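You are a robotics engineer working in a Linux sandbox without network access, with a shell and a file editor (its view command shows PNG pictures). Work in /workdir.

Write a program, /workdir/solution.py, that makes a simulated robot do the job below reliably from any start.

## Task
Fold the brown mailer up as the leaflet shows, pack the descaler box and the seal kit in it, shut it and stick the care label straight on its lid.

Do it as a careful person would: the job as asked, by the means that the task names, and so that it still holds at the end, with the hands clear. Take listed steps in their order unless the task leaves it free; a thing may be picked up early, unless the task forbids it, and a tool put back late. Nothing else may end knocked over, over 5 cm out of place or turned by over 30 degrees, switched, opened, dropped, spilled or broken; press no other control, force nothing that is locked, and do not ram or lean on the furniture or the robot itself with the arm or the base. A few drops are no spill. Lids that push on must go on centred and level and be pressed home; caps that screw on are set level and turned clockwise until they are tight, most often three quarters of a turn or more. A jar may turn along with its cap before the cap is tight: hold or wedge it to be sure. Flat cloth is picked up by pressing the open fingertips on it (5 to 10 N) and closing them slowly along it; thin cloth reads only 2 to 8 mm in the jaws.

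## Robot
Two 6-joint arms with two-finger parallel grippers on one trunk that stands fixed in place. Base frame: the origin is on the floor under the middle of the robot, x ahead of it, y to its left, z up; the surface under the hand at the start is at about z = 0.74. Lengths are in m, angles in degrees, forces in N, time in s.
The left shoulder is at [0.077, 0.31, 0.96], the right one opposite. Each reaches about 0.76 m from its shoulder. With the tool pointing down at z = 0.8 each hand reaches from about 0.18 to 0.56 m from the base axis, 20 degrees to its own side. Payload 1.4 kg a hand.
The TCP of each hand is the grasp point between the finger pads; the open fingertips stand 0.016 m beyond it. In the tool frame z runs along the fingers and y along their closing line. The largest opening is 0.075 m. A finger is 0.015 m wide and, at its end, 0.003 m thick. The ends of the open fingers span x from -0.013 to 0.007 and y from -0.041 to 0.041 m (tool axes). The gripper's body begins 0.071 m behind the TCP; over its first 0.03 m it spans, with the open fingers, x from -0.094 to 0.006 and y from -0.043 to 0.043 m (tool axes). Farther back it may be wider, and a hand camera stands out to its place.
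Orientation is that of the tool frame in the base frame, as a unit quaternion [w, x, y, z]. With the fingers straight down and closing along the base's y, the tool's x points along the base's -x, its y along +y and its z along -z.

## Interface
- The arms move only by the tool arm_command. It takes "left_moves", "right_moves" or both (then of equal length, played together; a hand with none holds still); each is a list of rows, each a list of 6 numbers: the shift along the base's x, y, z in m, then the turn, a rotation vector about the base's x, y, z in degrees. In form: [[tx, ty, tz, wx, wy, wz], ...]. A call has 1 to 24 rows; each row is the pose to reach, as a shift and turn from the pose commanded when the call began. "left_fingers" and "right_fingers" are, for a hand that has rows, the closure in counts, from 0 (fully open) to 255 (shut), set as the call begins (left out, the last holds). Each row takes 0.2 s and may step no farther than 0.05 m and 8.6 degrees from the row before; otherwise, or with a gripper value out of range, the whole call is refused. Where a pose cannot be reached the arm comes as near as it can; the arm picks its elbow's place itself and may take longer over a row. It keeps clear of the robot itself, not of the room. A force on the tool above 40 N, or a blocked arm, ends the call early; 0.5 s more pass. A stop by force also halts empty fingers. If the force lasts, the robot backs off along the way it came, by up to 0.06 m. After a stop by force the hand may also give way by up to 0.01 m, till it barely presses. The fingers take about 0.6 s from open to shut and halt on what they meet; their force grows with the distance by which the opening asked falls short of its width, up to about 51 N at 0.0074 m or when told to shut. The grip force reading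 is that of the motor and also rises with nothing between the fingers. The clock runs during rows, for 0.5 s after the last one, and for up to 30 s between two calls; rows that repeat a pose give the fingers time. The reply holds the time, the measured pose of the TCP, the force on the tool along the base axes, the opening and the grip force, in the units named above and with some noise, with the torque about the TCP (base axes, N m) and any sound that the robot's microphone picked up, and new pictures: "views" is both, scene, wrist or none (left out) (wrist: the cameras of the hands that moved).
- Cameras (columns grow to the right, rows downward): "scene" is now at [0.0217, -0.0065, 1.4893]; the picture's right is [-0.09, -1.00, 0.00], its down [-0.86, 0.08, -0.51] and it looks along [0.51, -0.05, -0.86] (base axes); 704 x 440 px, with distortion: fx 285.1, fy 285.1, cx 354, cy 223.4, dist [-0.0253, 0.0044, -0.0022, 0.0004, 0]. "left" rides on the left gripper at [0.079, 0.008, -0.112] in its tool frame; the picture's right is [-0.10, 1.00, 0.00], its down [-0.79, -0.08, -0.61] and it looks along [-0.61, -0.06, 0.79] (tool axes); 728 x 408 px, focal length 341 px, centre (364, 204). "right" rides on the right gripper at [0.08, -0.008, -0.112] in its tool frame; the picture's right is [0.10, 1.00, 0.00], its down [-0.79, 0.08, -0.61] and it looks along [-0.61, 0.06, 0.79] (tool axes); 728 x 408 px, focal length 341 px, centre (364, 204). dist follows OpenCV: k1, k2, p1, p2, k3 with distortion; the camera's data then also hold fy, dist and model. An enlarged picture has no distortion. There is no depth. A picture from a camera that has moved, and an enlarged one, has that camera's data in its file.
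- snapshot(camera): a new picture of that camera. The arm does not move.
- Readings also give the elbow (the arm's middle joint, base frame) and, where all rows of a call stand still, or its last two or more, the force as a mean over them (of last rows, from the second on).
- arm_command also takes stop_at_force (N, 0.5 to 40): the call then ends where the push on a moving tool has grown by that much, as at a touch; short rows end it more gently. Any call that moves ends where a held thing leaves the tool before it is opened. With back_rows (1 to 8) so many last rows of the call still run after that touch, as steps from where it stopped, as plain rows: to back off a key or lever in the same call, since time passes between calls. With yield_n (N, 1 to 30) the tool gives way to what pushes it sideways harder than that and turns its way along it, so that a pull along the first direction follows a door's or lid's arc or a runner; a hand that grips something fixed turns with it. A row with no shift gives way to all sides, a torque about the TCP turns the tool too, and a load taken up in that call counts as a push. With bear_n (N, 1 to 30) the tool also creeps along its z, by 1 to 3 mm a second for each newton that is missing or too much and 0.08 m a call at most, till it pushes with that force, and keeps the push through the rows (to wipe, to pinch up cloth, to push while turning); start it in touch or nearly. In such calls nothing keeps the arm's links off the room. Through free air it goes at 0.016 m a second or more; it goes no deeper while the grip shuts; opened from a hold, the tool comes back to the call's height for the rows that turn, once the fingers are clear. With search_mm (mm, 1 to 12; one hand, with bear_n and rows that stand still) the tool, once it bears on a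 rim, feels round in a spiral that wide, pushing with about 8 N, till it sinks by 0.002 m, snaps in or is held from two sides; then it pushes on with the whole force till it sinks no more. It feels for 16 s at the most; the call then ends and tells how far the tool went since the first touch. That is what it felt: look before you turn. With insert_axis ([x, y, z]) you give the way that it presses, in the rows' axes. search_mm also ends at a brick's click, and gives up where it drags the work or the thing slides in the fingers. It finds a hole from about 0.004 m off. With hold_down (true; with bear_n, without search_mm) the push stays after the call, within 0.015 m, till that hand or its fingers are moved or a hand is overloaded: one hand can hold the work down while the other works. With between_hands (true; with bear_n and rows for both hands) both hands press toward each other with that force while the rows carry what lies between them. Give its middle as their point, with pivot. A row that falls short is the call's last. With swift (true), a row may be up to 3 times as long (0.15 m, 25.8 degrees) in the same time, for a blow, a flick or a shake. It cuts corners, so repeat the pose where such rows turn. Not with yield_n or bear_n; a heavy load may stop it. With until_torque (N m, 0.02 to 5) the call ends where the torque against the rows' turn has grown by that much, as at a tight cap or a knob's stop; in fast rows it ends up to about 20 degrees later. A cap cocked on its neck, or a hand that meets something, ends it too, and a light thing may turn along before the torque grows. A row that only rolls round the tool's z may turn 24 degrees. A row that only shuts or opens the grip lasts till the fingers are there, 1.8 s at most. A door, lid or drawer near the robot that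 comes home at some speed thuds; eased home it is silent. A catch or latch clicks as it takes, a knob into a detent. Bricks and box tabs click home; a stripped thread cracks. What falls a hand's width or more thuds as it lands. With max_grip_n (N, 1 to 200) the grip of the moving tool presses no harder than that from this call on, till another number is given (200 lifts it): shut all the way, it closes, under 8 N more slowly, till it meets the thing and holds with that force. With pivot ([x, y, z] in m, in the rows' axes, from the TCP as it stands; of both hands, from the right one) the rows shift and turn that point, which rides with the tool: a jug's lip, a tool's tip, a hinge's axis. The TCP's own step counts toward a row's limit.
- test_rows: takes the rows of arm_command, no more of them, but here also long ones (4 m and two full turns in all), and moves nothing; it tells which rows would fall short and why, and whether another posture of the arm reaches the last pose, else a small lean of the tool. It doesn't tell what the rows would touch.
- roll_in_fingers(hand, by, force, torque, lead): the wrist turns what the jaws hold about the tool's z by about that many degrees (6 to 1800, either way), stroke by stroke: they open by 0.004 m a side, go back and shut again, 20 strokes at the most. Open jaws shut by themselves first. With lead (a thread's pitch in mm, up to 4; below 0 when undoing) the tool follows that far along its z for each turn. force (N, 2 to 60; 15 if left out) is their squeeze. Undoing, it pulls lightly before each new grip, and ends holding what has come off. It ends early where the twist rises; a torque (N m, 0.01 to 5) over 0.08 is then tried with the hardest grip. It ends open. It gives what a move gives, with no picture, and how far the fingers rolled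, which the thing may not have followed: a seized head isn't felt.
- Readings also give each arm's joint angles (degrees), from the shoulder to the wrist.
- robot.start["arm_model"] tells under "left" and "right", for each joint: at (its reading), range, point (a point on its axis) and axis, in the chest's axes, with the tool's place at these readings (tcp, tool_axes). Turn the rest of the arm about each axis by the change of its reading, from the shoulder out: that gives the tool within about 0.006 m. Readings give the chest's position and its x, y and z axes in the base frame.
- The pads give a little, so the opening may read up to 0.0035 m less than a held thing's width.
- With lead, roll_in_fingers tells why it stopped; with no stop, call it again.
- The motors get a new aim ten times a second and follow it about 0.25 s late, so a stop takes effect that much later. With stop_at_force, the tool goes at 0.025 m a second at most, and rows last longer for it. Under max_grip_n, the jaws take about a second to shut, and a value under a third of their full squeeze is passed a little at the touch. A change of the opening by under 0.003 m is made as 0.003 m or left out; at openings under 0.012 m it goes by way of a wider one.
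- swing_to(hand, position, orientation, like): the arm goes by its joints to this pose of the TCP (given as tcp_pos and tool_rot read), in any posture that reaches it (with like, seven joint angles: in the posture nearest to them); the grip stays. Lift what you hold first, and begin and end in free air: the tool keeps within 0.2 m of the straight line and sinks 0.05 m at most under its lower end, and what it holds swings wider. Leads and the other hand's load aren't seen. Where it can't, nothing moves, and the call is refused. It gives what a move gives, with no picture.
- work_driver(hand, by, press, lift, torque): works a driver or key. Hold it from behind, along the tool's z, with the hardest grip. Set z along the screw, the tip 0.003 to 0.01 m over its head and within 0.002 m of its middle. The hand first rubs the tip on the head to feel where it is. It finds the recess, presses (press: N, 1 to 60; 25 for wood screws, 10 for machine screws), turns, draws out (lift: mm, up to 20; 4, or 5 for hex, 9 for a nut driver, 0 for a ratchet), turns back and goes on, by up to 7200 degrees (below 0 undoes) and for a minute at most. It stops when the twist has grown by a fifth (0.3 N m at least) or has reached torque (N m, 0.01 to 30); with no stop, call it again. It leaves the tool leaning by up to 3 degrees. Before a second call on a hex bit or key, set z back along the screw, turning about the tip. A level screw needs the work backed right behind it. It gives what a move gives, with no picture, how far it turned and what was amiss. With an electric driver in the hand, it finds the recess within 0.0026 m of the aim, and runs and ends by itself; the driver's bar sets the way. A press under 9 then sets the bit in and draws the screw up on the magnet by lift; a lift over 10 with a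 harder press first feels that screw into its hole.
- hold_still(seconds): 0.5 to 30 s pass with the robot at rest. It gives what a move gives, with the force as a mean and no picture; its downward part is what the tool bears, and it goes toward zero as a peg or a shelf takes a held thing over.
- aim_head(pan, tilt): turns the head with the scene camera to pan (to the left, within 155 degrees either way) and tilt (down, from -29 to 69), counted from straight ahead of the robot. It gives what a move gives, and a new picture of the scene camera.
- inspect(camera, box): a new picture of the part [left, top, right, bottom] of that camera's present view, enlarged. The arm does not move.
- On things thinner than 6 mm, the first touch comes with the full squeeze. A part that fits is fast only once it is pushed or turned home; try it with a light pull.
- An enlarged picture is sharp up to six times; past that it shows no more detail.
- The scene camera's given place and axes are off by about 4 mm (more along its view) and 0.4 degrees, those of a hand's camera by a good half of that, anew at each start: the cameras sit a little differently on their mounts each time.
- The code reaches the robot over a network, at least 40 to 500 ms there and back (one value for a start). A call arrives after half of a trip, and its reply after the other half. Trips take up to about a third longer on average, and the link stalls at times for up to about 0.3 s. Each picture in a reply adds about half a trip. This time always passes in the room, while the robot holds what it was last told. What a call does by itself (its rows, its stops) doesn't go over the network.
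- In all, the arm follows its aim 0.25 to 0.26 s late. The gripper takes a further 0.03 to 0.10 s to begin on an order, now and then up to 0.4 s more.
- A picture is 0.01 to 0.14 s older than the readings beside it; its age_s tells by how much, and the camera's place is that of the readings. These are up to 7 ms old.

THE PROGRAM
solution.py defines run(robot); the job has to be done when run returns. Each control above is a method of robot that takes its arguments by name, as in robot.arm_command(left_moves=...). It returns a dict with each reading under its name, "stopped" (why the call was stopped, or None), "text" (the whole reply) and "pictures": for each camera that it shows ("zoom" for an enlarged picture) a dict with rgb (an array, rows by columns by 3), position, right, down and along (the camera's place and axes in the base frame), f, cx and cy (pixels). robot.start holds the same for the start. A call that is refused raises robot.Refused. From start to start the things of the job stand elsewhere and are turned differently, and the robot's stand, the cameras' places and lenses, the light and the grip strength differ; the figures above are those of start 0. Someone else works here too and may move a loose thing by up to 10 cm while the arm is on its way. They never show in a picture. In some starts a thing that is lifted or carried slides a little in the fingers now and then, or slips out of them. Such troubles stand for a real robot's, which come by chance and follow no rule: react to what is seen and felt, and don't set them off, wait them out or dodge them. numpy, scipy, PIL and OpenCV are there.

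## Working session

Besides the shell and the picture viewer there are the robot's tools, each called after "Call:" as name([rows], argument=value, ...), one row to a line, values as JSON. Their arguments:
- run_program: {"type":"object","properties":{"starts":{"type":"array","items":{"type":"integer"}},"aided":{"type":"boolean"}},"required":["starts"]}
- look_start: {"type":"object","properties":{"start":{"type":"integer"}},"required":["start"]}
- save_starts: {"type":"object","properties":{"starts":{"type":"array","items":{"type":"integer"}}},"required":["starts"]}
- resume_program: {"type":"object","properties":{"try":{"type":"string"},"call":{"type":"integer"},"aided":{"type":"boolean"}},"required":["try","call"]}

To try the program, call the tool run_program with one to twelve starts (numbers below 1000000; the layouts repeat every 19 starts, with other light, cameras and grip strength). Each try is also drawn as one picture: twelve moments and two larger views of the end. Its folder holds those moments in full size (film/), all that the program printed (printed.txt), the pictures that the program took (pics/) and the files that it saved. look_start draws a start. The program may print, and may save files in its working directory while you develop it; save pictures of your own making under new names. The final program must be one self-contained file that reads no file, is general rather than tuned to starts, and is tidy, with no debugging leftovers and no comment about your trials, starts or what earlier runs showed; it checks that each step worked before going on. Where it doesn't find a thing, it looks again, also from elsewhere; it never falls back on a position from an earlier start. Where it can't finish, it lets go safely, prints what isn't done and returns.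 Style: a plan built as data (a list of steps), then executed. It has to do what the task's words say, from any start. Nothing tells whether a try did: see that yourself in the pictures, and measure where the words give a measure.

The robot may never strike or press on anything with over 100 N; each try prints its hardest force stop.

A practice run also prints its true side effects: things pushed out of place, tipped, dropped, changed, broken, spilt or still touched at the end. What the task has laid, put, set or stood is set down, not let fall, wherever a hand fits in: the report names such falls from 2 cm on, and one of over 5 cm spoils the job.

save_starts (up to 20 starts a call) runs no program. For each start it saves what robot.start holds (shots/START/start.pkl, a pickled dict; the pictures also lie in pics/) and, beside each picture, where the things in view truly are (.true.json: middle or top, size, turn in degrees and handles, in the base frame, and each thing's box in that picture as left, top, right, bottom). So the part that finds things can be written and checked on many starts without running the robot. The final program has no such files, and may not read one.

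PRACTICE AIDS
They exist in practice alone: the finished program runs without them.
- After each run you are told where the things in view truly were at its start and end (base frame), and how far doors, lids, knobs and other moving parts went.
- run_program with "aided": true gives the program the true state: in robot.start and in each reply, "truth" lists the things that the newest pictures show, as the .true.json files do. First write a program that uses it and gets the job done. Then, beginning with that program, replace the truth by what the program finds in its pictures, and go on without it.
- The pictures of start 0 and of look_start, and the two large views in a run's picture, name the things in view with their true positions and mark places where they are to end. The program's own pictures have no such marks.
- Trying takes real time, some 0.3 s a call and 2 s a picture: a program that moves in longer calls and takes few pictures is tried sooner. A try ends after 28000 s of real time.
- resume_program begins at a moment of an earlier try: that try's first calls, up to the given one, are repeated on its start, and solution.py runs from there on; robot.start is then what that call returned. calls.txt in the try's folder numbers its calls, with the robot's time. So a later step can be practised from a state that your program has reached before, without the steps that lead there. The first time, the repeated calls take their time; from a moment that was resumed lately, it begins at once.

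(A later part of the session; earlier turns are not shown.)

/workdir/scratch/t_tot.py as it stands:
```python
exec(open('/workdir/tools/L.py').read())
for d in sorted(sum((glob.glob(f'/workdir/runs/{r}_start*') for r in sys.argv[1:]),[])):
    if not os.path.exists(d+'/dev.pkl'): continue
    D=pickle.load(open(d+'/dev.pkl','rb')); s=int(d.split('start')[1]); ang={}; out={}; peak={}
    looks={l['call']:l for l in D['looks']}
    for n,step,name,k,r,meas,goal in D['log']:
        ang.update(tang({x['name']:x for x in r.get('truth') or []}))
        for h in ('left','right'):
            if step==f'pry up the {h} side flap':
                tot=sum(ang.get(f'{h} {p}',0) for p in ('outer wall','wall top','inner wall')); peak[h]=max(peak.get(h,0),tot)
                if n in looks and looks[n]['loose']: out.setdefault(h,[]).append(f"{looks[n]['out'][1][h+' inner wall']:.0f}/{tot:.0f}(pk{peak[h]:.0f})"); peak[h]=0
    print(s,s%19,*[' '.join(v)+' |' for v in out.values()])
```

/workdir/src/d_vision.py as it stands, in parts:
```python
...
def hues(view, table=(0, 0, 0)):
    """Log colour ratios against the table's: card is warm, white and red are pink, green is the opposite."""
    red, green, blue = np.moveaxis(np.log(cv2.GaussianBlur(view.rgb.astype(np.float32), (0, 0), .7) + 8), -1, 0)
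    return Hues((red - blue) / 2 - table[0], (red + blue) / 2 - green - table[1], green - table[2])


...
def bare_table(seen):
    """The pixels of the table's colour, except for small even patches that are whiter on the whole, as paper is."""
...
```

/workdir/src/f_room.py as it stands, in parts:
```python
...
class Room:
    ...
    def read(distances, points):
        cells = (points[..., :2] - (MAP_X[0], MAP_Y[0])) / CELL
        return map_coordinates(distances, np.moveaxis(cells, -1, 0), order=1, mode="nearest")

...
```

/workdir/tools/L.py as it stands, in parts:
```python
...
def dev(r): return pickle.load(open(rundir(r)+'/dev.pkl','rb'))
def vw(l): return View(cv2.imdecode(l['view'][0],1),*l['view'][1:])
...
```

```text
=========================================================================================================================================================================================================================================================================================================================================================================================================================================================================================================================================================================================================================================================================================================================================================================================================================================================================================================================================================================================================================================================================================================================================================================================================================================================================================================================================================================================================================================================================================================================================================================================================================================================================================================================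===================================================================================================================================================================================================================================================
 TROUBLE in [11] raise the lid: the back wall does not stay where it was folded calls 390 real 768 sim 946.1 clicks 0 retries ['304 raise the lid', '347 raise the lid'] box [378.  54. -93.] seal [-331.   21.   17.] y8 t0 desc [-322.  -62.   17.] y4 t0 care [372. -51.  75.] y22 t0 fw=17 lwt=7 liw=10 rlw=50 rwt=6 riw=7

start 733: the program ran to its end; ended at 1372 s after 583 calls; force stops 0; side effects: none; picture: runs/135_start733/film.png
truly, at the start (base frame, m): brown mailer middle [0.279, 0.106, 0.741], turned -106.0 degrees; descaler box middle [0.337, 0.342, 0.758], turned -89.0 degrees; brown mailer inside top [0.283, 0.105, 0.742], turned -106.0 degrees; seal kit middle [0.421, 0.347, 0.758], turned -84.0 degrees; care label middle [0.308, -0.315, 0.815], turned -71.0 degrees; brown mailer right outer wall middle [0.249, 0.001, 0.741], turned to -0.0 degrees (shut 90.0, open 0.0); brown mailer right wall top middle [0.241, -0.03, 0.741], turned to -0.0 degrees (shut 90.0, open 0.0); brown mailer right back ear middle [0.323, -0.008, 0.741], turned to -0.0 degrees (shut 90.0, open 0.0); brown mailer right inner wall middle [0.232, -0.059, 0.741], turned to -0.0 degrees (shut 90.0, open 0.0); brown mailer right front ear middle [0.182, 0.032, 0.741], turned to 0.0 degrees (shut 90.0, open 0.0); brown mailer right lid wing middle [0.397, -0.025, 0.741], turned to -0.0 degrees (shut 90.0, open 0.0); brown mailer back wall middle [0.352, 0.086, 0.741], turned to -0.0 degrees (shut 90.0, open 0.0); brown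 mailer front wall middle [0.207, 0.127, 0.741], turned to 0.0 degrees (shut 90.0, open 0.0); brown mailer lid middle [0.423, 0.066, 0.741], turned to -0.0 degrees (shut 90.0, open 0.0); brown mailer left inner wall middle [0.326, 0.272, 0.741], turned to -0.0 degrees (shut 90.0, open 0.0); brown mailer left wall top middle [0.318, 0.242, 0.741], turned to -0.1 degrees (shut 90.0, open 0.0)
truly, at the end (base frame, m): brown mailer middle [0.418, 0.07, 0.741], turned -72.0 degrees; seal kit middle [0.412, 0.097, 0.751], turned -162.0 degrees; care label middle [0.422, 0.051, 0.798], turned -75.0 degrees; care set board middle [0.376, 0.375, 0.744], turned -88.0 degrees; label feeder middle [0.365, -0.296, 0.777], turned -71.0 degrees; trim ring middle [0.481, 0.52, 0.758], turned -90.0 degrees; trim ring middle [0.481, 0.59, 0.758], turned -90.0 degrees; panel dial middle [0.529, 0.52, 0.756], turned -90.0 degrees; panel dial rack middle [0.521, 0.555, 0.749], turned -90.0 degrees; panel dial middle [0.529, 0.59, 0.756], turned -90.0 degrees; display bezel middle [0.569, 0.555, 0.753], turned -90.0 degrees; brown mailer left wall top middle [0.394, 0.145, 0.799], turned to 87.8 degrees (shut 90.0, open 0.0); brown mailer left outer wall middle [0.394, 0.147, 0.77], turned to 89.6 degrees (shut 90.0, open 0.0); brown mailer left front ear middle [0.369, 0.137, 0.768], turned to 89.9 degrees (shut 90.0, open 0.0); brown mailer left inner wall middle [0.395, 0.142, 0.771], turned to 91.5 degrees (shut 90.0, open 0.0); brown mailer left lid wing middle [0.398, 0.137, 0.776], turned to 96.3 degrees (shut 90.0, open 0.0)
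truly, parts that move: brown mailer right outer wall turns from 90 (shut) to 0 (open) degrees: -0 at the start, -0.5 to 90.5 on the way, 89.6 at the end; brown mailer right wall top turns from 90 (shut) to 0 (open) degrees: -0 at the start, -0.1 to 102.6 on the way, 94.4 at the end; brown mailer right back ear turns from 90 (shut) to 0 (open) degrees: -0 at the start, -14 to 165.4 on the way, 90 at the end; brown mailer right inner wall turns from 90 (shut) to 0 (open) degrees: -0 at the start, -0.3 to 107 on the way, 84.9 at the end; brown mailer right front ear turns from 90 (shut) to 0 (open) degrees: 0 at the start, -22.8 to 166.4 on the way, 89.7 at the end; brown mailer right lid wing turns from 90 (shut) to 0 (open) degrees: -0 at the start, -37.1 to 172 on the way, 96.3 at the end; brown mailer back wall turns from 90 (shut) to 0 (open) degrees: -0 at the start, -0.1 to 147.6 on the way, 91.1 at the end; brown mailer front wall turns from 90 (shut) to 0 (open) degrees: 0 at the start, 0 to 151 on the way, 89.3 at the end
f the way
  #52 care set board [-3. 30. -1.] near 71 in clear the board out of the way
  #315 brown mailer [42. 52.  0.] near 127 in make room for folding the walls
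  #535 brown mailer [36.  2.  0.] near 94 in stick the label on the lid
  #535 descaler box [45.  5.  0.] near 63 in stick the label on the lid
  #535 seal kit [26.  1.  0.] near 67 in stick the label on the lid

============================================================================================================================================================================================================================================================================================================================================================================================================================================================================================================================================================================================================================================================================================================================================================================================================================================================================================================================================================================================================================================================================================================================================================================================================================================================================================================================================================================================================================================================================================================================================================================================================================================================================================================================================================================================================================================================================================================================================================================
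 DONE calls 583 real 1137 sim 1371.8 clicks 2 retries ['198 pry up the right side flap'] box [418.  70. -72.] seal [-28.   3.  11.] y-90 t0 desc [31.  2. 11.] y-89 t0 care [19. -2. 58.] y-3 t3 llw=96 rlw=96 rwt=94 riw=85

start 703: the program ran to its end; ended at 1330 s after 563 calls; force stops 0; side effects: none; picture: runs/135_start703/film.png
truly, at the start (base frame, m): brown mailer middle [0.326, -0.061, 0.741], turned -56.0 degrees; descaler box middle [0.409, 0.203, 0.757], turned -75.0 degrees; brown mailer inside top [0.329, -0.058, 0.742], turned -56.0 degrees; seal kit middle [0.489, 0.228, 0.757], turned -70.0 degrees; care label middle [0.295, -0.404, 0.815], turned -91.0 degrees; brown mailer left back ear middle [0.331, 0.062, 0.741], turned to 0.0 degrees (shut 90.0, open 0.0); brown mailer left lid wing middle [0.397, 0.101, 0.741], turned to 0.0 degrees (shut 90.0, open 0.0); brown mailer left inner wall middle [0.229, 0.082, 0.741], turned to -0.0 degrees (shut 90.0, open 0.0); brown mailer left wall top middle [0.247, 0.056, 0.741], turned to -0.0 degrees (shut 90.0, open 0.0); brown mailer front wall middle [0.264, -0.102, 0.741], turned to 0.0 degrees (shut 90.0, open 0.0); brown mailer right front ear middle [0.32, -0.183, 0.741], turned to -0.0 degrees (shut 90.0, open 0.0); brown mailer left outer wall middle [0.264, 0.03, 0.741], turned to -0.0 degrees (shut 90.0, open 0.0); brown mailer right outer wall middle [0.387, -0.152, 0.741], turned to -0.0 degrees (shut 90.0, open 0.0); brown mailer right wall top middle [0.405, -0.178, 0.741], turned to -0.0 degrees (shut 90.0, open 0.0); brown mailer back wall middle [0.388, -0.019, 0.741], turned to -0.0 degrees (shut 90.0, open 0.0); care set board middle [0.449, 0.216, 0.744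], turned -73.0 degrees
truly, at the end (base frame, m): brown mailer middle [0.394, -0.035, 0.741], turned -84.0 degrees; seal kit middle [0.393, -0.008, 0.751], turned 5.0 degrees; care label middle [0.394, -0.051, 0.798], turned -85.0 degrees; label feeder middle [0.355, -0.405, 0.777], turned -91.0 degrees; trim ring middle [0.481, 0.44, 0.758], turned -90.0 degrees; trim ring middle [0.481, 0.37, 0.758], turned -90.0 degrees; panel dial middle [0.529, 0.44, 0.756], turned -90.0 degrees; panel dial rack middle [0.521, 0.405, 0.749], turned -90.0 degrees; panel dial middle [0.529, 0.37, 0.756], turned -90.0 degrees; care set board middle [0.44, 0.246, 0.744], turned -73.0 degrees; display bezel middle [0.569, 0.405, 0.753], turned -90.0 degrees; brown mailer right wall top middle [0.401, -0.113, 0.799], turned to 91.4 degrees (shut 90.0, open 0.0); fascia middle [0.641, 0.5, 0.76], turned -90.0 degrees; brown mailer right front ear middle [0.375, -0.116, 0.768], turned to 89.8 degrees (shut 90.0, open 0.0); brown mailer right outer wall middle [0.402, -0.115, 0.77], turned to 89.6 degrees (shut 90.0, open 0.0); brown mailer right inner wall middle [0.401, -0.11, 0.771], turned to 87.9 degrees (shut 90.0, open 0.0)
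truly, parts that move: brown mailer left back ear turns from 90 (shut) to 0 (open) degrees: 0 at the start, -14.8 to 167.4 on the way, 90 at the end; brown mailer left lid wing turns from 90 (shut) to 0 (open) degrees: 0 at the start, -4.3 to 172 on the way, 97.6 at the end; brown mailer left inner wall turns from 90 (shut) to 0 (open) degrees: -0 at the start, -0 to 110.3 on the way, 84.4 at the end; brown mailer left wall top turns from 90 (shut) to 0 (open) degrees: -0 at the start, -0 to 99.9 on the way, 94.8 at the end; brown mailer front wall turns from 90 (shut) to 0 (open) degrees: 0 at the start, 0 to 154.9 on the way, 89.3 at the end; brown mailer right front ear turns from 90 (shut) to 0 (open) degrees: -0 at the start, -33.7 to 169.1 on the way, 89.8 at the end; brown mailer left outer wall turns from 90 (shut) to 0 (open) degrees: -0 at the start, -0.4 to 90.6 on the way, 89.6 at the end; brown mailer right outer wall turns from 90 (shut) to 0 (open) degrees: -0 at the start, -0.3 to 90.5 on the way, 89.6 at the end
the label on the lid
  #499 descaler box [-29.  29.   0.] near 69 in stick the label on the lid
  #499 seal kit [-11.  31.   0.] near 68 in stick the label on the lid
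  #515 brown mailer [ 8. -8.  0.] near 95 in stick the label on the lid
  #515 descaler box [11. -8.  0.] near 69 in stick the label on the lid
  #515 seal kit [ 5. -8.  0.] near 68 in stick the label on the lid

============================================================================================================================================================================================================================================================================================================================================================================================================================================================================================================================================================================================================================================================================================================================================================================================================================================================================================================================================================================================================================================================================================================================================================================================================================================================================================================================================================================================================================================================================================================================================================================================================================================================================================================================================================================================================================================================================================================================================================================
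 DONE calls 563 real 1070 sim 1330.1 clicks 2 retries ['485 stick the label on the lid'] box [394. -35. -84.] seal [-27.   2.  11.] y89 t0 desc [30. -0. 11.] y89 t0 care [16. -2. 58.] y-1 t3 llw=98 lwt=95 liw=84 rlw=98

start 704: the program ran to its end; ended at 1185 s after 462 calls; force stops 0; side effects: none; picture: runs/135_start704/film.png
truly, at the start (base frame, m): brown mailer middle [0.408, -0.038, 0.741], turned -104.0 degrees; descaler box middle [0.562, 0.267, 0.757], turned 16.0 degrees; brown mailer inside top [0.412, -0.039, 0.742], turned -104.0 degrees; seal kit middle [0.535, 0.347, 0.757], turned 21.0 degrees; care label middle [0.431, -0.333, 0.815], turned -98.0 degrees; brown mailer right front ear middle [0.314, -0.116, 0.741], turned to -0.0 degrees (shut 90.0, open 0.0); brown mailer right outer wall middle [0.382, -0.145, 0.741], turned to -0.0 degrees (shut 90.0, open 0.0); brown mailer right wall top middle [0.375, -0.176, 0.741], turned to -0.0 degrees (shut 90.0, open 0.0); brown mailer right inner wall middle [0.368, -0.205, 0.741], turned to -0.0 degrees (shut 90.0, open 0.0); brown mailer front wall middle [0.336, -0.021, 0.741], turned to 0.0 degrees (shut 90.0, open 0.0); brown mailer right back ear middle [0.456, -0.151, 0.741], turned to 0.0 degrees (shut 90.0, open 0.0); brown mailer back wall middle [0.481, -0.056, 0.741], turned to -0.0 degrees (shut 90.0, open 0.0); brown mailer left front ear middle [0.36, 0.074, 0.741], turned to -0.0 degrees (shut 90.0, open 0.0); brown mailer right lid wing middle [0.531, -0.165, 0.741], turned to 0.0 degrees (shut 90.0, open 0.0); brown mailer left outer wall middle [0.434, 0.069, 0.741], turned to -0.0 degrees (shut 90.0, open 0.0); brown mailer lid middle [0.553, -0.073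, 0.741], turned to -0.0 degrees (shut 90.0, open 0.0)
truly, at the end (base frame, m): brown mailer middle [0.403, 0.007, 0.741], turned -78.0 degrees; seal kit middle [0.4, 0.037, 0.751], turned 12.0 degrees; care label middle [0.402, -0.012, 0.798], turned -79.0 degrees; label feeder middle [0.491, -0.342, 0.777], turned -98.0 degrees; trim ring middle [0.581, 0.47, 0.758], turned -90.0 degrees; trim ring middle [0.581, 0.54, 0.758], turned -90.0 degrees; care set board middle [0.548, 0.307, 0.744], turned 19.0 degrees; panel dial rack middle [0.621, 0.505, 0.749], turned -90.0 degrees; panel dial middle [0.629, 0.47, 0.756], turned -90.0 degrees; panel dial middle [0.629, 0.54, 0.756], turned -90.0 degrees; brown mailer left wall top middle [0.387, 0.084, 0.799], turned to 91.1 degrees (shut 90.0, open 0.0); brown mailer left outer wall middle [0.387, 0.087, 0.77], turned to 89.6 degrees (shut 90.0, open 0.0); brown mailer left front ear middle [0.361, 0.079, 0.768], turned to 89.9 degrees (shut 90.0, open 0.0); display bezel middle [0.669, 0.505, 0.753], turned -90.0 degrees; brown mailer left inner wall middle [0.388, 0.082, 0.771], turned to 88.2 degrees (shut 90.0, open 0.0); brown mailer left lid wing middle [0.39, 0.076, 0.776], turned to 98.1 degrees (shut 90.0, open 0.0)
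truly, parts that move: brown mailer right front ear turns from 90 (shut) to 0 (open) degrees: -0 at the start, -27.5 to 170.5 on the way, 89.9 at the end; brown mailer right outer wall turns from 90 (shut) to 0 (open) degrees: -0 at the start, -0.2 to 90.5 on the way, 89.6 at the end; brown mailer right wall top turns from 90 (shut) to 0 (open) degrees: -0 at the start, -0 to 102.5 on the way, 94.6 at the end; brown mailer right inner wall turns from 90 (shut) to 0 (open) degrees: -0 at the start, -0 to 108.1 on the way, 84.7 at the end; brown mailer front wall turns from 90 (shut) to 0 (open) degrees: 0 at the start, 0 to 152.5 on the way, 89.3 at the end; brown mailer right back ear turns from 90 (shut) to 0 (open) degrees: 0 at the start, -27.7 to 168.2 on the way, 90 at the end; brown mailer back wall turns from 90 (shut) to 0 (open) degrees: -0 at the start, -0 to 153.1 on the way, 91.1 at the end; brown mailer left front ear turns from 90 (shut) to 0 (open) degrees: -0 at the start, -27.5 to 172 on the way, 89.9 at the end
-1.5  0.3 -0.3] s0.97 tf=113/88
  label [-0.1 -6.7  0. ] -1.0 60 0.68
  #459 [401.4   7.4 -78.3] e[-1.6  0.4 -0.3] s0.97 tf=113/88
  label [-0.2 -6.7  0. ] -0.9 60 0.68

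[35] take the hands awayMOVED
  #414 brown mailer [37.  2.  0.] near 97 in stick the label on the lid
  #414 descaler box [47.  3.  0.] near 68 in stick the label on the lid
  #414 seal kit [27.  3.  0.] near 66 in stick the label on the lid

============================================================================================================================================================================================================================================================================================================================================================================================================================================================================================================================================================================================================================================================================================================================================================================================================================================================================================================================================================================================================================================================================================================================================================================================================================================================================================================================================================================================================================================================================================================================================================================================================================================================================================================================================================================================================================================================================================================================================================================
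 DONE calls 462 real 931 sim 1185.1 clicks 2 retries [] box [403.   7. -78.] seal [-30.   3.  11.] y90 t0 desc [30.  3. 11.] y90 t0 care [18. -5. 58.] y-1 t3 rwt=95 riw=85 rlw=98 llw=98

start 715: the program ran to its end; ended at 1377 s after 526 calls; force stops 0; side effects: none; picture: runs/135_start715/film.png
truly, at the start (base frame, m): brown mailer middle [0.467, -0.096, 0.741], turned -123.0 degrees; descaler box middle [0.576, 0.266, 0.757], turned -173.0 degrees; brown mailer inside top [0.47, -0.098, 0.742], turned -123.0 degrees; seal kit middle [0.589, 0.183, 0.757], turned -168.0 degrees; care label middle [0.466, -0.467, 0.815], turned -83.0 degrees; brown mailer right wall top middle [0.39, -0.215, 0.741], turned to -0.0 degrees (shut 90.0, open 0.0); brown mailer right inner wall middle [0.374, -0.24, 0.741], turned to -0.0 degrees (shut 90.0, open 0.0); brown mailer right front ear middle [0.352, -0.139, 0.741], turned to -0.0 degrees (shut 90.0, open 0.0); brown mailer right outer wall middle [0.407, -0.188, 0.741], turned to -0.0 degrees (shut 90.0, open 0.0); brown mailer right back ear middle [0.475, -0.218, 0.741], turned to 0.0 degrees (shut 90.0, open 0.0); brown mailer front wall middle [0.404, -0.055, 0.741], turned to 0.0 degrees (shut 90.0, open 0.0); brown mailer back wall middle [0.53, -0.136, 0.741], turned to -0.0 degrees (shut 90.0, open 0.0); brown mailer right lid wing middle [0.542, -0.256, 0.741], turned to 0.0 degrees (shut 90.0, open 0.0); brown mailer lid middle [0.592, -0.176, 0.741], turned to -0.0 degrees (shut 90.0, open 0.0); brown mailer left front ear middle [0.458, 0.026, 0.741], turned to -0.0 degrees (shut 90.0, open 0.0); brown mailer left outer wall middle [0.526, -0.003, 0.741], turned to -0.0 degrees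 (shut 90.0, open 0.0)
truly, at the end (base frame, m): brown mailer middle [0.425, -0.044, 0.741], turned -78.0 degrees; seal kit middle [0.423, -0.016, 0.751], turned -168.0 degrees; care label middle [0.429, -0.063, 0.798], turned -79.0 degrees; label feeder middle [0.525, -0.46, 0.777], turned -83.0 degrees; trim ring middle [0.631, 0.44, 0.758], turned -90.0 degrees; brown mailer right front ear middle [0.415, -0.126, 0.768], turned to 89.9 degrees (shut 90.0, open 0.0); brown mailer right wall top middle [0.441, -0.121, 0.799], turned to 94.7 degrees (shut 90.0, open 0.0); trim ring middle [0.631, 0.37, 0.758], turned -90.0 degrees; brown mailer right outer wall middle [0.441, -0.123, 0.77], turned to 89.6 degrees (shut 90.0, open 0.0); brown mailer right inner wall middle [0.44, -0.118, 0.77], turned to 84.5 degrees (shut 90.0, open 0.0); brown mailer right lid wing middle [0.439, -0.112, 0.776], turned to 98.6 degrees (shut 90.0, open 0.0); care set board middle [0.582, 0.224, 0.744], turned -171.0 degrees; panel dial middle [0.679, 0.44, 0.756], turned -90.0 degrees; panel dial rack middle [0.671, 0.405, 0.749], turned -90.0 degrees
truly, parts that move: brown mailer right wall top turns from 90 (shut) to 0 (open) degrees: -0 at the start, -0 to 102.8 on the way, 94.7 at the end; brown mailer right inner wall turns from 90 (shut) to 0 (open) degrees: -0 at the start, -0 to 109.1 on the way, 84.5 at the end; brown mailer right front ear turns from 90 (shut) to 0 (open) degrees: -0 at the start, -33.4 to 169.3 on the way, 89.9 at the end; brown mailer right outer wall turns from 90 (shut) to 0 (open) degrees: -0 at the start, -0.1 to 90.5 on the way, 89.6 at the end; brown mailer right back ear turns from 90 (shut) to 0 (open) degrees: 0 at the start, -28.3 to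 165.8 on the way, 90 at the end; brown mailer front wall turns from 90 (shut) to 0 (open) degrees: 0 at the start, -0.1 to 154.8 on the way, 89.3 at the end; brown mailer back wall turns from 90 (shut) to 0 (open) degrees: -0 at the start, -0 to 153.3 on the way, 91.1 at the end; brown mailer right lid wing turns from 90 (shut) to 0 (open) degrees: 0 at the start, -37.4 to 172 on the way, 98.6 at the end
.] near 66 in stick the label on the lid
  #478 seal kit [18. 30.  0.] near 65 in stick the label on the lid
  #497 care label [-5. -3. 66.] near 43 in stick the label on the lid
  #499 care label [-41. 406. -22.] near 45 in stick the label on the lid
  #502 care label [ 14.   4. -49.] near 44 in stick the label on the lid
  #503 care label [-4. -3. -8.] near 42 in stick the label on the lid

===========================================================================================================================================================================================================================================================================================================================================================================================================================================================================================================================================================================================================================================================================================================================================================================================================================================================================================================================================================================================================================================================================================================================================================================================================================================================================================================================================================================================================================================================================================================================================================================================================================================================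=================================================================================================================================================================================================================================================================================================================
 DONE calls 526 real 1067 sim 1376.7 clicks 2 retries [] box [425. -44. -78.] seal [-28.   4.  11.] y-90 t0 desc [31.  4. 11.] y-92 t0 care [19. -0. 58.] y-1 t3 rlw=99 rwt=95 riw=84 lwt=95 liw=84 llw=98

start 720: the program ran to its end; ended at 1142 s after 469 calls; force stops 0; side effects: none; picture: runs/135_start720/film.png
truly, at the start (base frame, m): brown mailer middle [0.433, 0.087, 0.741], turned -122.0 degrees; descaler box middle [0.391, 0.391, 0.757], turned -149.0 degrees; brown mailer inside top [0.437, 0.085, 0.742], turned -122.0 degrees; seal kit middle [0.438, 0.321, 0.757], turned -144.0 degrees; care label middle [0.471, -0.325, 0.815], turned -95.0 degrees; brown mailer right inner wall middle [0.342, -0.059, 0.741], turned to -0.0 degrees (shut 90.0, open 0.0); brown mailer right wall top middle [0.359, -0.033, 0.741], turned to -0.0 degrees (shut 90.0, open 0.0); brown mailer right front ear middle [0.319, 0.042, 0.741], turned to -0.0 degrees (shut 90.0, open 0.0); brown mailer right outer wall middle [0.375, -0.007, 0.741], turned to -0.0 degrees (shut 90.0, open 0.0); brown mailer left front ear middle [0.423, 0.209, 0.741], turned to -0.0 degrees (shut 90.0, open 0.0); brown mailer front wall middle [0.37, 0.126, 0.741], turned to 0.0 degrees (shut 90.0, open 0.0); care set board middle [0.414, 0.356, 0.744], turned -146.0 degrees; brown mailer right back ear middle [0.444, -0.035, 0.741], turned to 0.0 degrees (shut 90.0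, open 0.0); brown mailer left outer wall middle [0.492, 0.18, 0.741], turned to -0.0 degrees (shut 90.0, open 0.0); brown mailer left wall top middle [0.508, 0.207, 0.741], turned to -0.0 degrees (shut 90.0, open 0.0); brown mailer left inner wall middle [0.524, 0.233, 0.741], turned to -0.0 degrees (shut 90.0, open 0.0)
truly, at the end (base frame, m): brown mailer middle [0.394, -0.001, 0.741], turned -76.0 degrees; seal kit middle [0.392, 0.027, 0.751], turned -166.0 degrees; care label middle [0.397, -0.019, 0.798], turned -78.0 degrees; care set board middle [0.414, 0.356, 0.744], turned -146.0 degrees; label feeder middle [0.531, -0.33, 0.777], turned -95.0 degrees; trim ring middle [0.581, 0.47, 0.758], turned -90.0 degrees; trim ring middle [0.581, 0.54, 0.758], turned -90.0 degrees; panel dial rack middle [0.621, 0.505, 0.749], turned -90.0 degrees; panel dial middle [0.629, 0.47, 0.756], turned -90.0 degrees; panel dial middle [0.629, 0.54, 0.756], turned -90.0 degrees; brown mailer left wall top middle [0.376, 0.076, 0.799], turned to 89.9 degrees (shut 90.0, open 0.0); brown mailer right front ear middle [0.387, -0.083, 0.768], turned to 90.0 degrees (shut 90.0, open 0.0); display bezel middle [0.669, 0.505, 0.753], turned -90.0 degrees; brown mailer right wall top middle [0.413, -0.077, 0.799], turned to 93.0 degrees (shut 90.0, open 0.0); brown mailer left outer wall middle [0.375, 0.078, 0.77], turned to 89.6 degrees (shut 90.0, open 0.0); brown mailer left front ear middle [0.35, 0.069, 0.768], turned to 90.0 degrees (shut 90.0, open 0.0)
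truly, parts that move: brown mailer right inner wall turns from 90 (shut) to 0 (open) degrees: -0 at the start, -0 to 110.3 on the way, 86.3 at the end; brown mailer right wall top turns from 90 (shut) to 0 (open) degrees: -0 at the start, -0 to 102.9 on the way, 93 at the end; brown mailer right front ear turns from 90 (shut) to 0 (open) degrees: -0 at the start, -27.5 to 172 on the way, 90 at the end; brown mailer right outer wall turns from 90 (shut) to 0 (open) degrees: -0 at the start, -0.2 to 90.5 on the way, 89.6 at the end; brown mailer left front ear turns from 90 (shut) to 0 (open) degrees: -0 at the start, -27.5 to 172 on the way, 90 at the end; brown mailer front wall turns from 90 (shut) to 0 (open) degrees: 0 at the start, 0 to 152.8 on the way, 89.3 at the end; brown mailer right back ear turns from 90 (shut) to 0 (open) degrees: 0 at the start, -28.9 to 167.5 on the way, 90 at the end; brown mailer left outer wall turns from 90 (shut) to 0 (open) degrees: -0 at the start, -0.6 to 90.5 on the way, 89.6 at the end
 s0.94 tf=112/88 llw=89/98
  label [-1.5 -2.5  0. ] -1.9 60 0.68
  #466 [395.4  -1.5 -75.9] e[ 1.4 -0.5  0.1] s0.98 tf=112/88 llw=89/98
  label [-1.5 -1.9  0. ] -2.9 60 0.74

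[35] take the hands awayMOVED
  #421 brown mailer [26.  0.  0.] near 95 in stick the label on the lid
  #421 descaler box [34.  1.  0.] near 67 in stick the label on the lid
  #421 seal kit [19.  0.  0.] near 67 in stick the label on the lid

============================================================================================================================================================================================================================================================================================================================================================================================================================================================================================================================================================================================================================================================================================================================================================================================================================================================================================================================================================================================================================================================================================================================================================================================================================================================================================================================================================================================================================================================================================================================================================================================================================================================================================================================================================================================================================================================================================================================================================================
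 DONE calls 469 real 935 sim 1141.7 clicks 2 retries [] box [394.  -1. -76.] seal [-28.   5.  11.] y-90 t0 desc [29.  3. 11.] y-90 t0 care [18. -1. 58.] y-2 t3 rlw=98 riw=86 llw=98

start 721: the program ran to its end; ended at 1173 s after 503 calls; force stops 0; side effects: none; picture: runs/135_start721/film.png
truly, at the start (base frame, m): brown mailer middle [0.341, -0.009, 0.741], turned -100.0 degrees; descaler box middle [0.336, 0.233, 0.759], turned 49.0 degrees; brown mailer inside top [0.345, -0.009, 0.742], turned -100.0 degrees; seal kit middle [0.27, 0.285, 0.758], turned 54.0 degrees; care label middle [0.313, -0.463, 0.815], turned -55.0 degrees; brown mailer right outer wall middle [0.321, -0.117, 0.741], turned to -0.0 degrees (shut 90.0, open 0.0); brown mailer right wall top middle [0.316, -0.148, 0.741], turned to 0.0 degrees (shut 90.0, open 0.0); brown mailer right inner wall middle [0.31, -0.178, 0.741], turned to 0.0 degrees (shut 90.0, open 0.0); brown mailer right front ear middle [0.251, -0.092, 0.741], turned to -0.0 degrees (shut 90.0, open 0.0); brown mailer right back ear middle [0.395, -0.118, 0.741], turned to -0.0 degrees (shut 90.0, open 0.0); brown mailer front wall middle [0.268, 0.005, 0.741], turned to 0.1 degrees (shut 90.0, open 0.0); brown mailer back wall middle [0.415, -0.022, 0.741], turned to -0.1 degrees (shut 90.0, open 0.0); brown mailer right lid wing middle [0.471, -0.128, 0.741], turned to -0.0 degrees (shut 90.0, open 0.0); brown mailer left front ear middle [0.287, 0.101, 0.741], turned to 0.0 degrees (shut 90.0, open 0.0); brown mailer lid middle [0.487, -0.035, 0.741], turned to -0.1 degrees (shut 90.0, open 0.0); brown mailer left outer wall middle [0.361, 0.1, 0.741], turned to -0.0 degrees (shut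 90.0, open 0.0)
truly, at the end (base frame, m): brown mailer middle [0.402, -0.055, 0.741], turned -76.0 degrees; seal kit middle [0.399, -0.028, 0.751], turned 14.0 degrees; care label middle [0.403, -0.074, 0.798], turned -77.0 degrees; label feeder middle [0.362, -0.428, 0.777], turned -55.0 degrees; care set board middle [0.281, 0.277, 0.744], turned 52.0 degrees; trim ring middle [0.481, 0.44, 0.758], turned -90.0 degrees; trim ring middle [0.481, 0.37, 0.758], turned -90.0 degrees; panel dial middle [0.529, 0.44, 0.756], turned -90.0 degrees; panel dial rack middle [0.521, 0.405, 0.749], turned -90.0 degrees; panel dial middle [0.529, 0.37, 0.756], turned -90.0 degrees; display bezel middle [0.569, 0.405, 0.753], turned -90.0 degrees; brown mailer right front ear middle [0.395, -0.137, 0.768], turned to 89.9 degrees (shut 90.0, open 0.0); brown mailer right wall top middle [0.421, -0.131, 0.799], turned to 92.6 degrees (shut 90.0, open 0.0); brown mailer right outer wall middle [0.422, -0.134, 0.77], turned to 89.6 degrees (shut 90.0, open 0.0); brown mailer right inner wall middle [0.421, -0.129, 0.771], turned to 86.7 degrees (shut 90.0, open 0.0); brown mailer right lid wing middle [0.42, -0.122, 0.776], turned to 97.4 degrees (shut 90.0, open 0.0)
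truly, parts that move: brown mailer right outer wall turns from 90 (shut) to 0 (open) degrees: -0 at the start, -0.2 to 90.5 on the way, 89.6 at the end; brown mailer right wall top turns from 90 (shut) to 0 (open) degrees: 0 at the start, 0 to 102.6 on the way, 92.6 at the end; brown mailer right inner wall turns from 90 (shut) to 0 (open) degrees: 0 at the start, 0 to 108.9 on the way, 86.7 at the end; brown mailer right front ear turns from 90 (shut) to 0 (open) degrees: -0 at the start, -29.7 to 172 on the way, 89.9 at the end; brown mailer right back ear turns from 90 (shut) to 0 (open) degrees: -0 at the start, -29.1 to 168.8 on the way, 90 at the end; brown mailer front wall turns from 90 (shut) to 0 (open) degrees: 0.1 at the start, 0 to 153.9 on the way, 89.3 at the end; brown mailer back wall turns from 90 (shut) to 0 (open) degrees: -0.1 at the start, -0.2 to 153.5 on the way, 91.1 at the end; brown mailer right lid wing turns from 90 (shut) to 0 (open) degrees: -0 at the start, -37.5 to 172 on the way, 97.4 at the end
.] near 54 in clear the board out of the way
  #49 seal kit [-22.  17.  -1.] near 137 in clear the board out of the way
  #49 care set board [-22.  18.  -1.] near 97 in clear the board out of the way
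  #455 brown mailer [32.  4.  0.] near 94 in stick the label on the lid
  #455 descaler box [41.  6.  0.] near 64 in stick the label on the lid
  #455 seal kit [23.  5.  0.] near 67 in stick the label on the lid

============================================================================================================================================================================================================================================================================================================================================================================================================================================================================================================================================================================================================================================================================================================================================================================================================================================================================================================================================================================================================================================================================================================================================================================================================================================================================================================================================================================================================================================================================================================================================================================================================================================================================================================================================================================================================================================================================================================================================================================
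 DONE calls 503 real 943 sim 1172.6 clicks 2 retries [] box [402. -55. -76.] seal [-27.   4.  11.] y90 t0 desc [31.  5. 11.] y88 t0 care [19. -4. 58.] y-1 t3 lwt=95 liw=84 rlw=97 llw=98
```

```bash
cd /workdir
sed -n '/\[3\]/,/\[5\]/p' runs/135_start714/printed.txt | cut -c1-200 | grep -v '^$'; python3 scratch/t_tot.py 135; grep -h -A3 "Trying again" runs/135_start703/printed.txt | cut -c1-260 | head; cat > scratch/t_r.py <<'P'
exec(open('/workdir/tools/L.py').read())
D=dev(sys.argv[1]); ims=[]
for r in [D['rooms'][int(k)] for k in sys.argv[2:]]:
    v=vw(r); b=bare_table(hues(v,r['table'])); im=v.rgb[...,::-1].copy(); im[b==0]=(im[b==0]*.6+(0,0,80)).astype(np.uint8); ims.append(im[:440,:704]); print(r['table'].round(3).tolist())
cv2.imwrite('scratch/v1.png',np.hstack(ims)); print(len(D['rooms']))
P
python3 scratch/t_r.py 135.714 3 4
```

```text
[3] clear the board out of the way  edge_to_shove [386.  286.2 -87.1]
  #60 [ 283.7  105.6 -105.8] e[ 4.7 -1.4  0.2] s0.85 
  #79 [ 283.8  105.8 -105.8] e[ 3.8 -1.2  0.2] s0.85 
[4] slide the blank to where both hands reach it  goal [377.  56. -96.] [ 13. 147.  87.] [32. 58. 58. 29.] [96. 27. 30. 28.] 0.93 now 31.50
  #89 [ 343.1   79.5 -100.3] e[ 4.1 -0.5 -0.3] s0.93 
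  #98 [364.3  57.7 -94.8] e[ 4.3 -1.3  0.2] s0.94 
  #107 [367.3  56.5 -94.3] e[ 4.3 -0.5 -0.3] s0.94 
  #116 [370.1  55.9 -94.1] e[ 4.1 -1.1 -0.1] s0.92 
  #120 [370.2  55.9 -94.1] e[ 4.2 -1.1 -0.1] s0.93 
  goal [386.2  55.9 -95.1] [ 22. 161. 104.] [21. 70. 28. 26.] [100.  35.  36.  28.] 0.77 now 1.64
  #129 [374.7  55.4 -93.7] e[ 3.7 -0.6  0.3] s0.93 
  #138 [376.9  55.  -93.6] e[ 3.9 -1.   0.4] s0.93 
  #147 [379.6  55.  -93.5] e[ 4.6 -1.   0.5] s0.93 
  #151 [379.5  55.1 -93.5] e[ 4.5 -0.9  0.5] s0.92 
  goal [387.5  55.1 -95.5] [ 30. 162. 105.] [22. 70. 59. 33.] [98. 37. 35. 30.] 0.66 now 0.97
[5] measure the arms cal 0.7>0.3 cal 1.9>1.1 cal 1.3>1.1 cal 0.7>0.4 cal 1.6>0.9 cal 2.3>1.5 cal 2.6>1.8 cal 1.4>1.1 touch 2.1>1.5  #177 [379.5  55.1 -93.5] e[ 4.5 -0.9  0.5] s0.92 
676 11 20/19(pk53) | 10/12(pk44) |
703 0 17/18(pk50) | 19/20(pk51) |
704 1 21/21(pk53) | 15/15(pk50) |
714 11 18/18(pk51) | 10/12(pk51) |
715 12 13/12(pk51) | 19/18(pk50) |
720 17 17/17(pk52) | 18/18(pk51) |
721 18 15/17(pk50) | 18/18(pk48) |
733 11 20/18(pk52) | 1/0(pk0) 2/2(pk2) 1/0(pk2) 2/1(pk1) 14/17(pk50) |
Trying again to stick the label on the lid, as a hand fell short of its path.
   ! 487 right hand out of reach, approached as far as the arm can: row 2 (row 2: the arm would meet the robot's body; short by 0.01 m and 0.0 degrees)
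  #493 [407.5 -53.2 -73.3] e[ 3.5  1.8 -0.3] s0.98 tf=113/88
  goal [389. -21. -92.] [112. 152.  90.] [32. 42. 61. 23.] [67. 48. 41. 49.] 0.09 now 11.62
[0.0560000017285347, -0.04600000008940697, 5.413000106811523]
[0.0560000017285347, -0.04600000008940697, 5.413000106811523]
6
```

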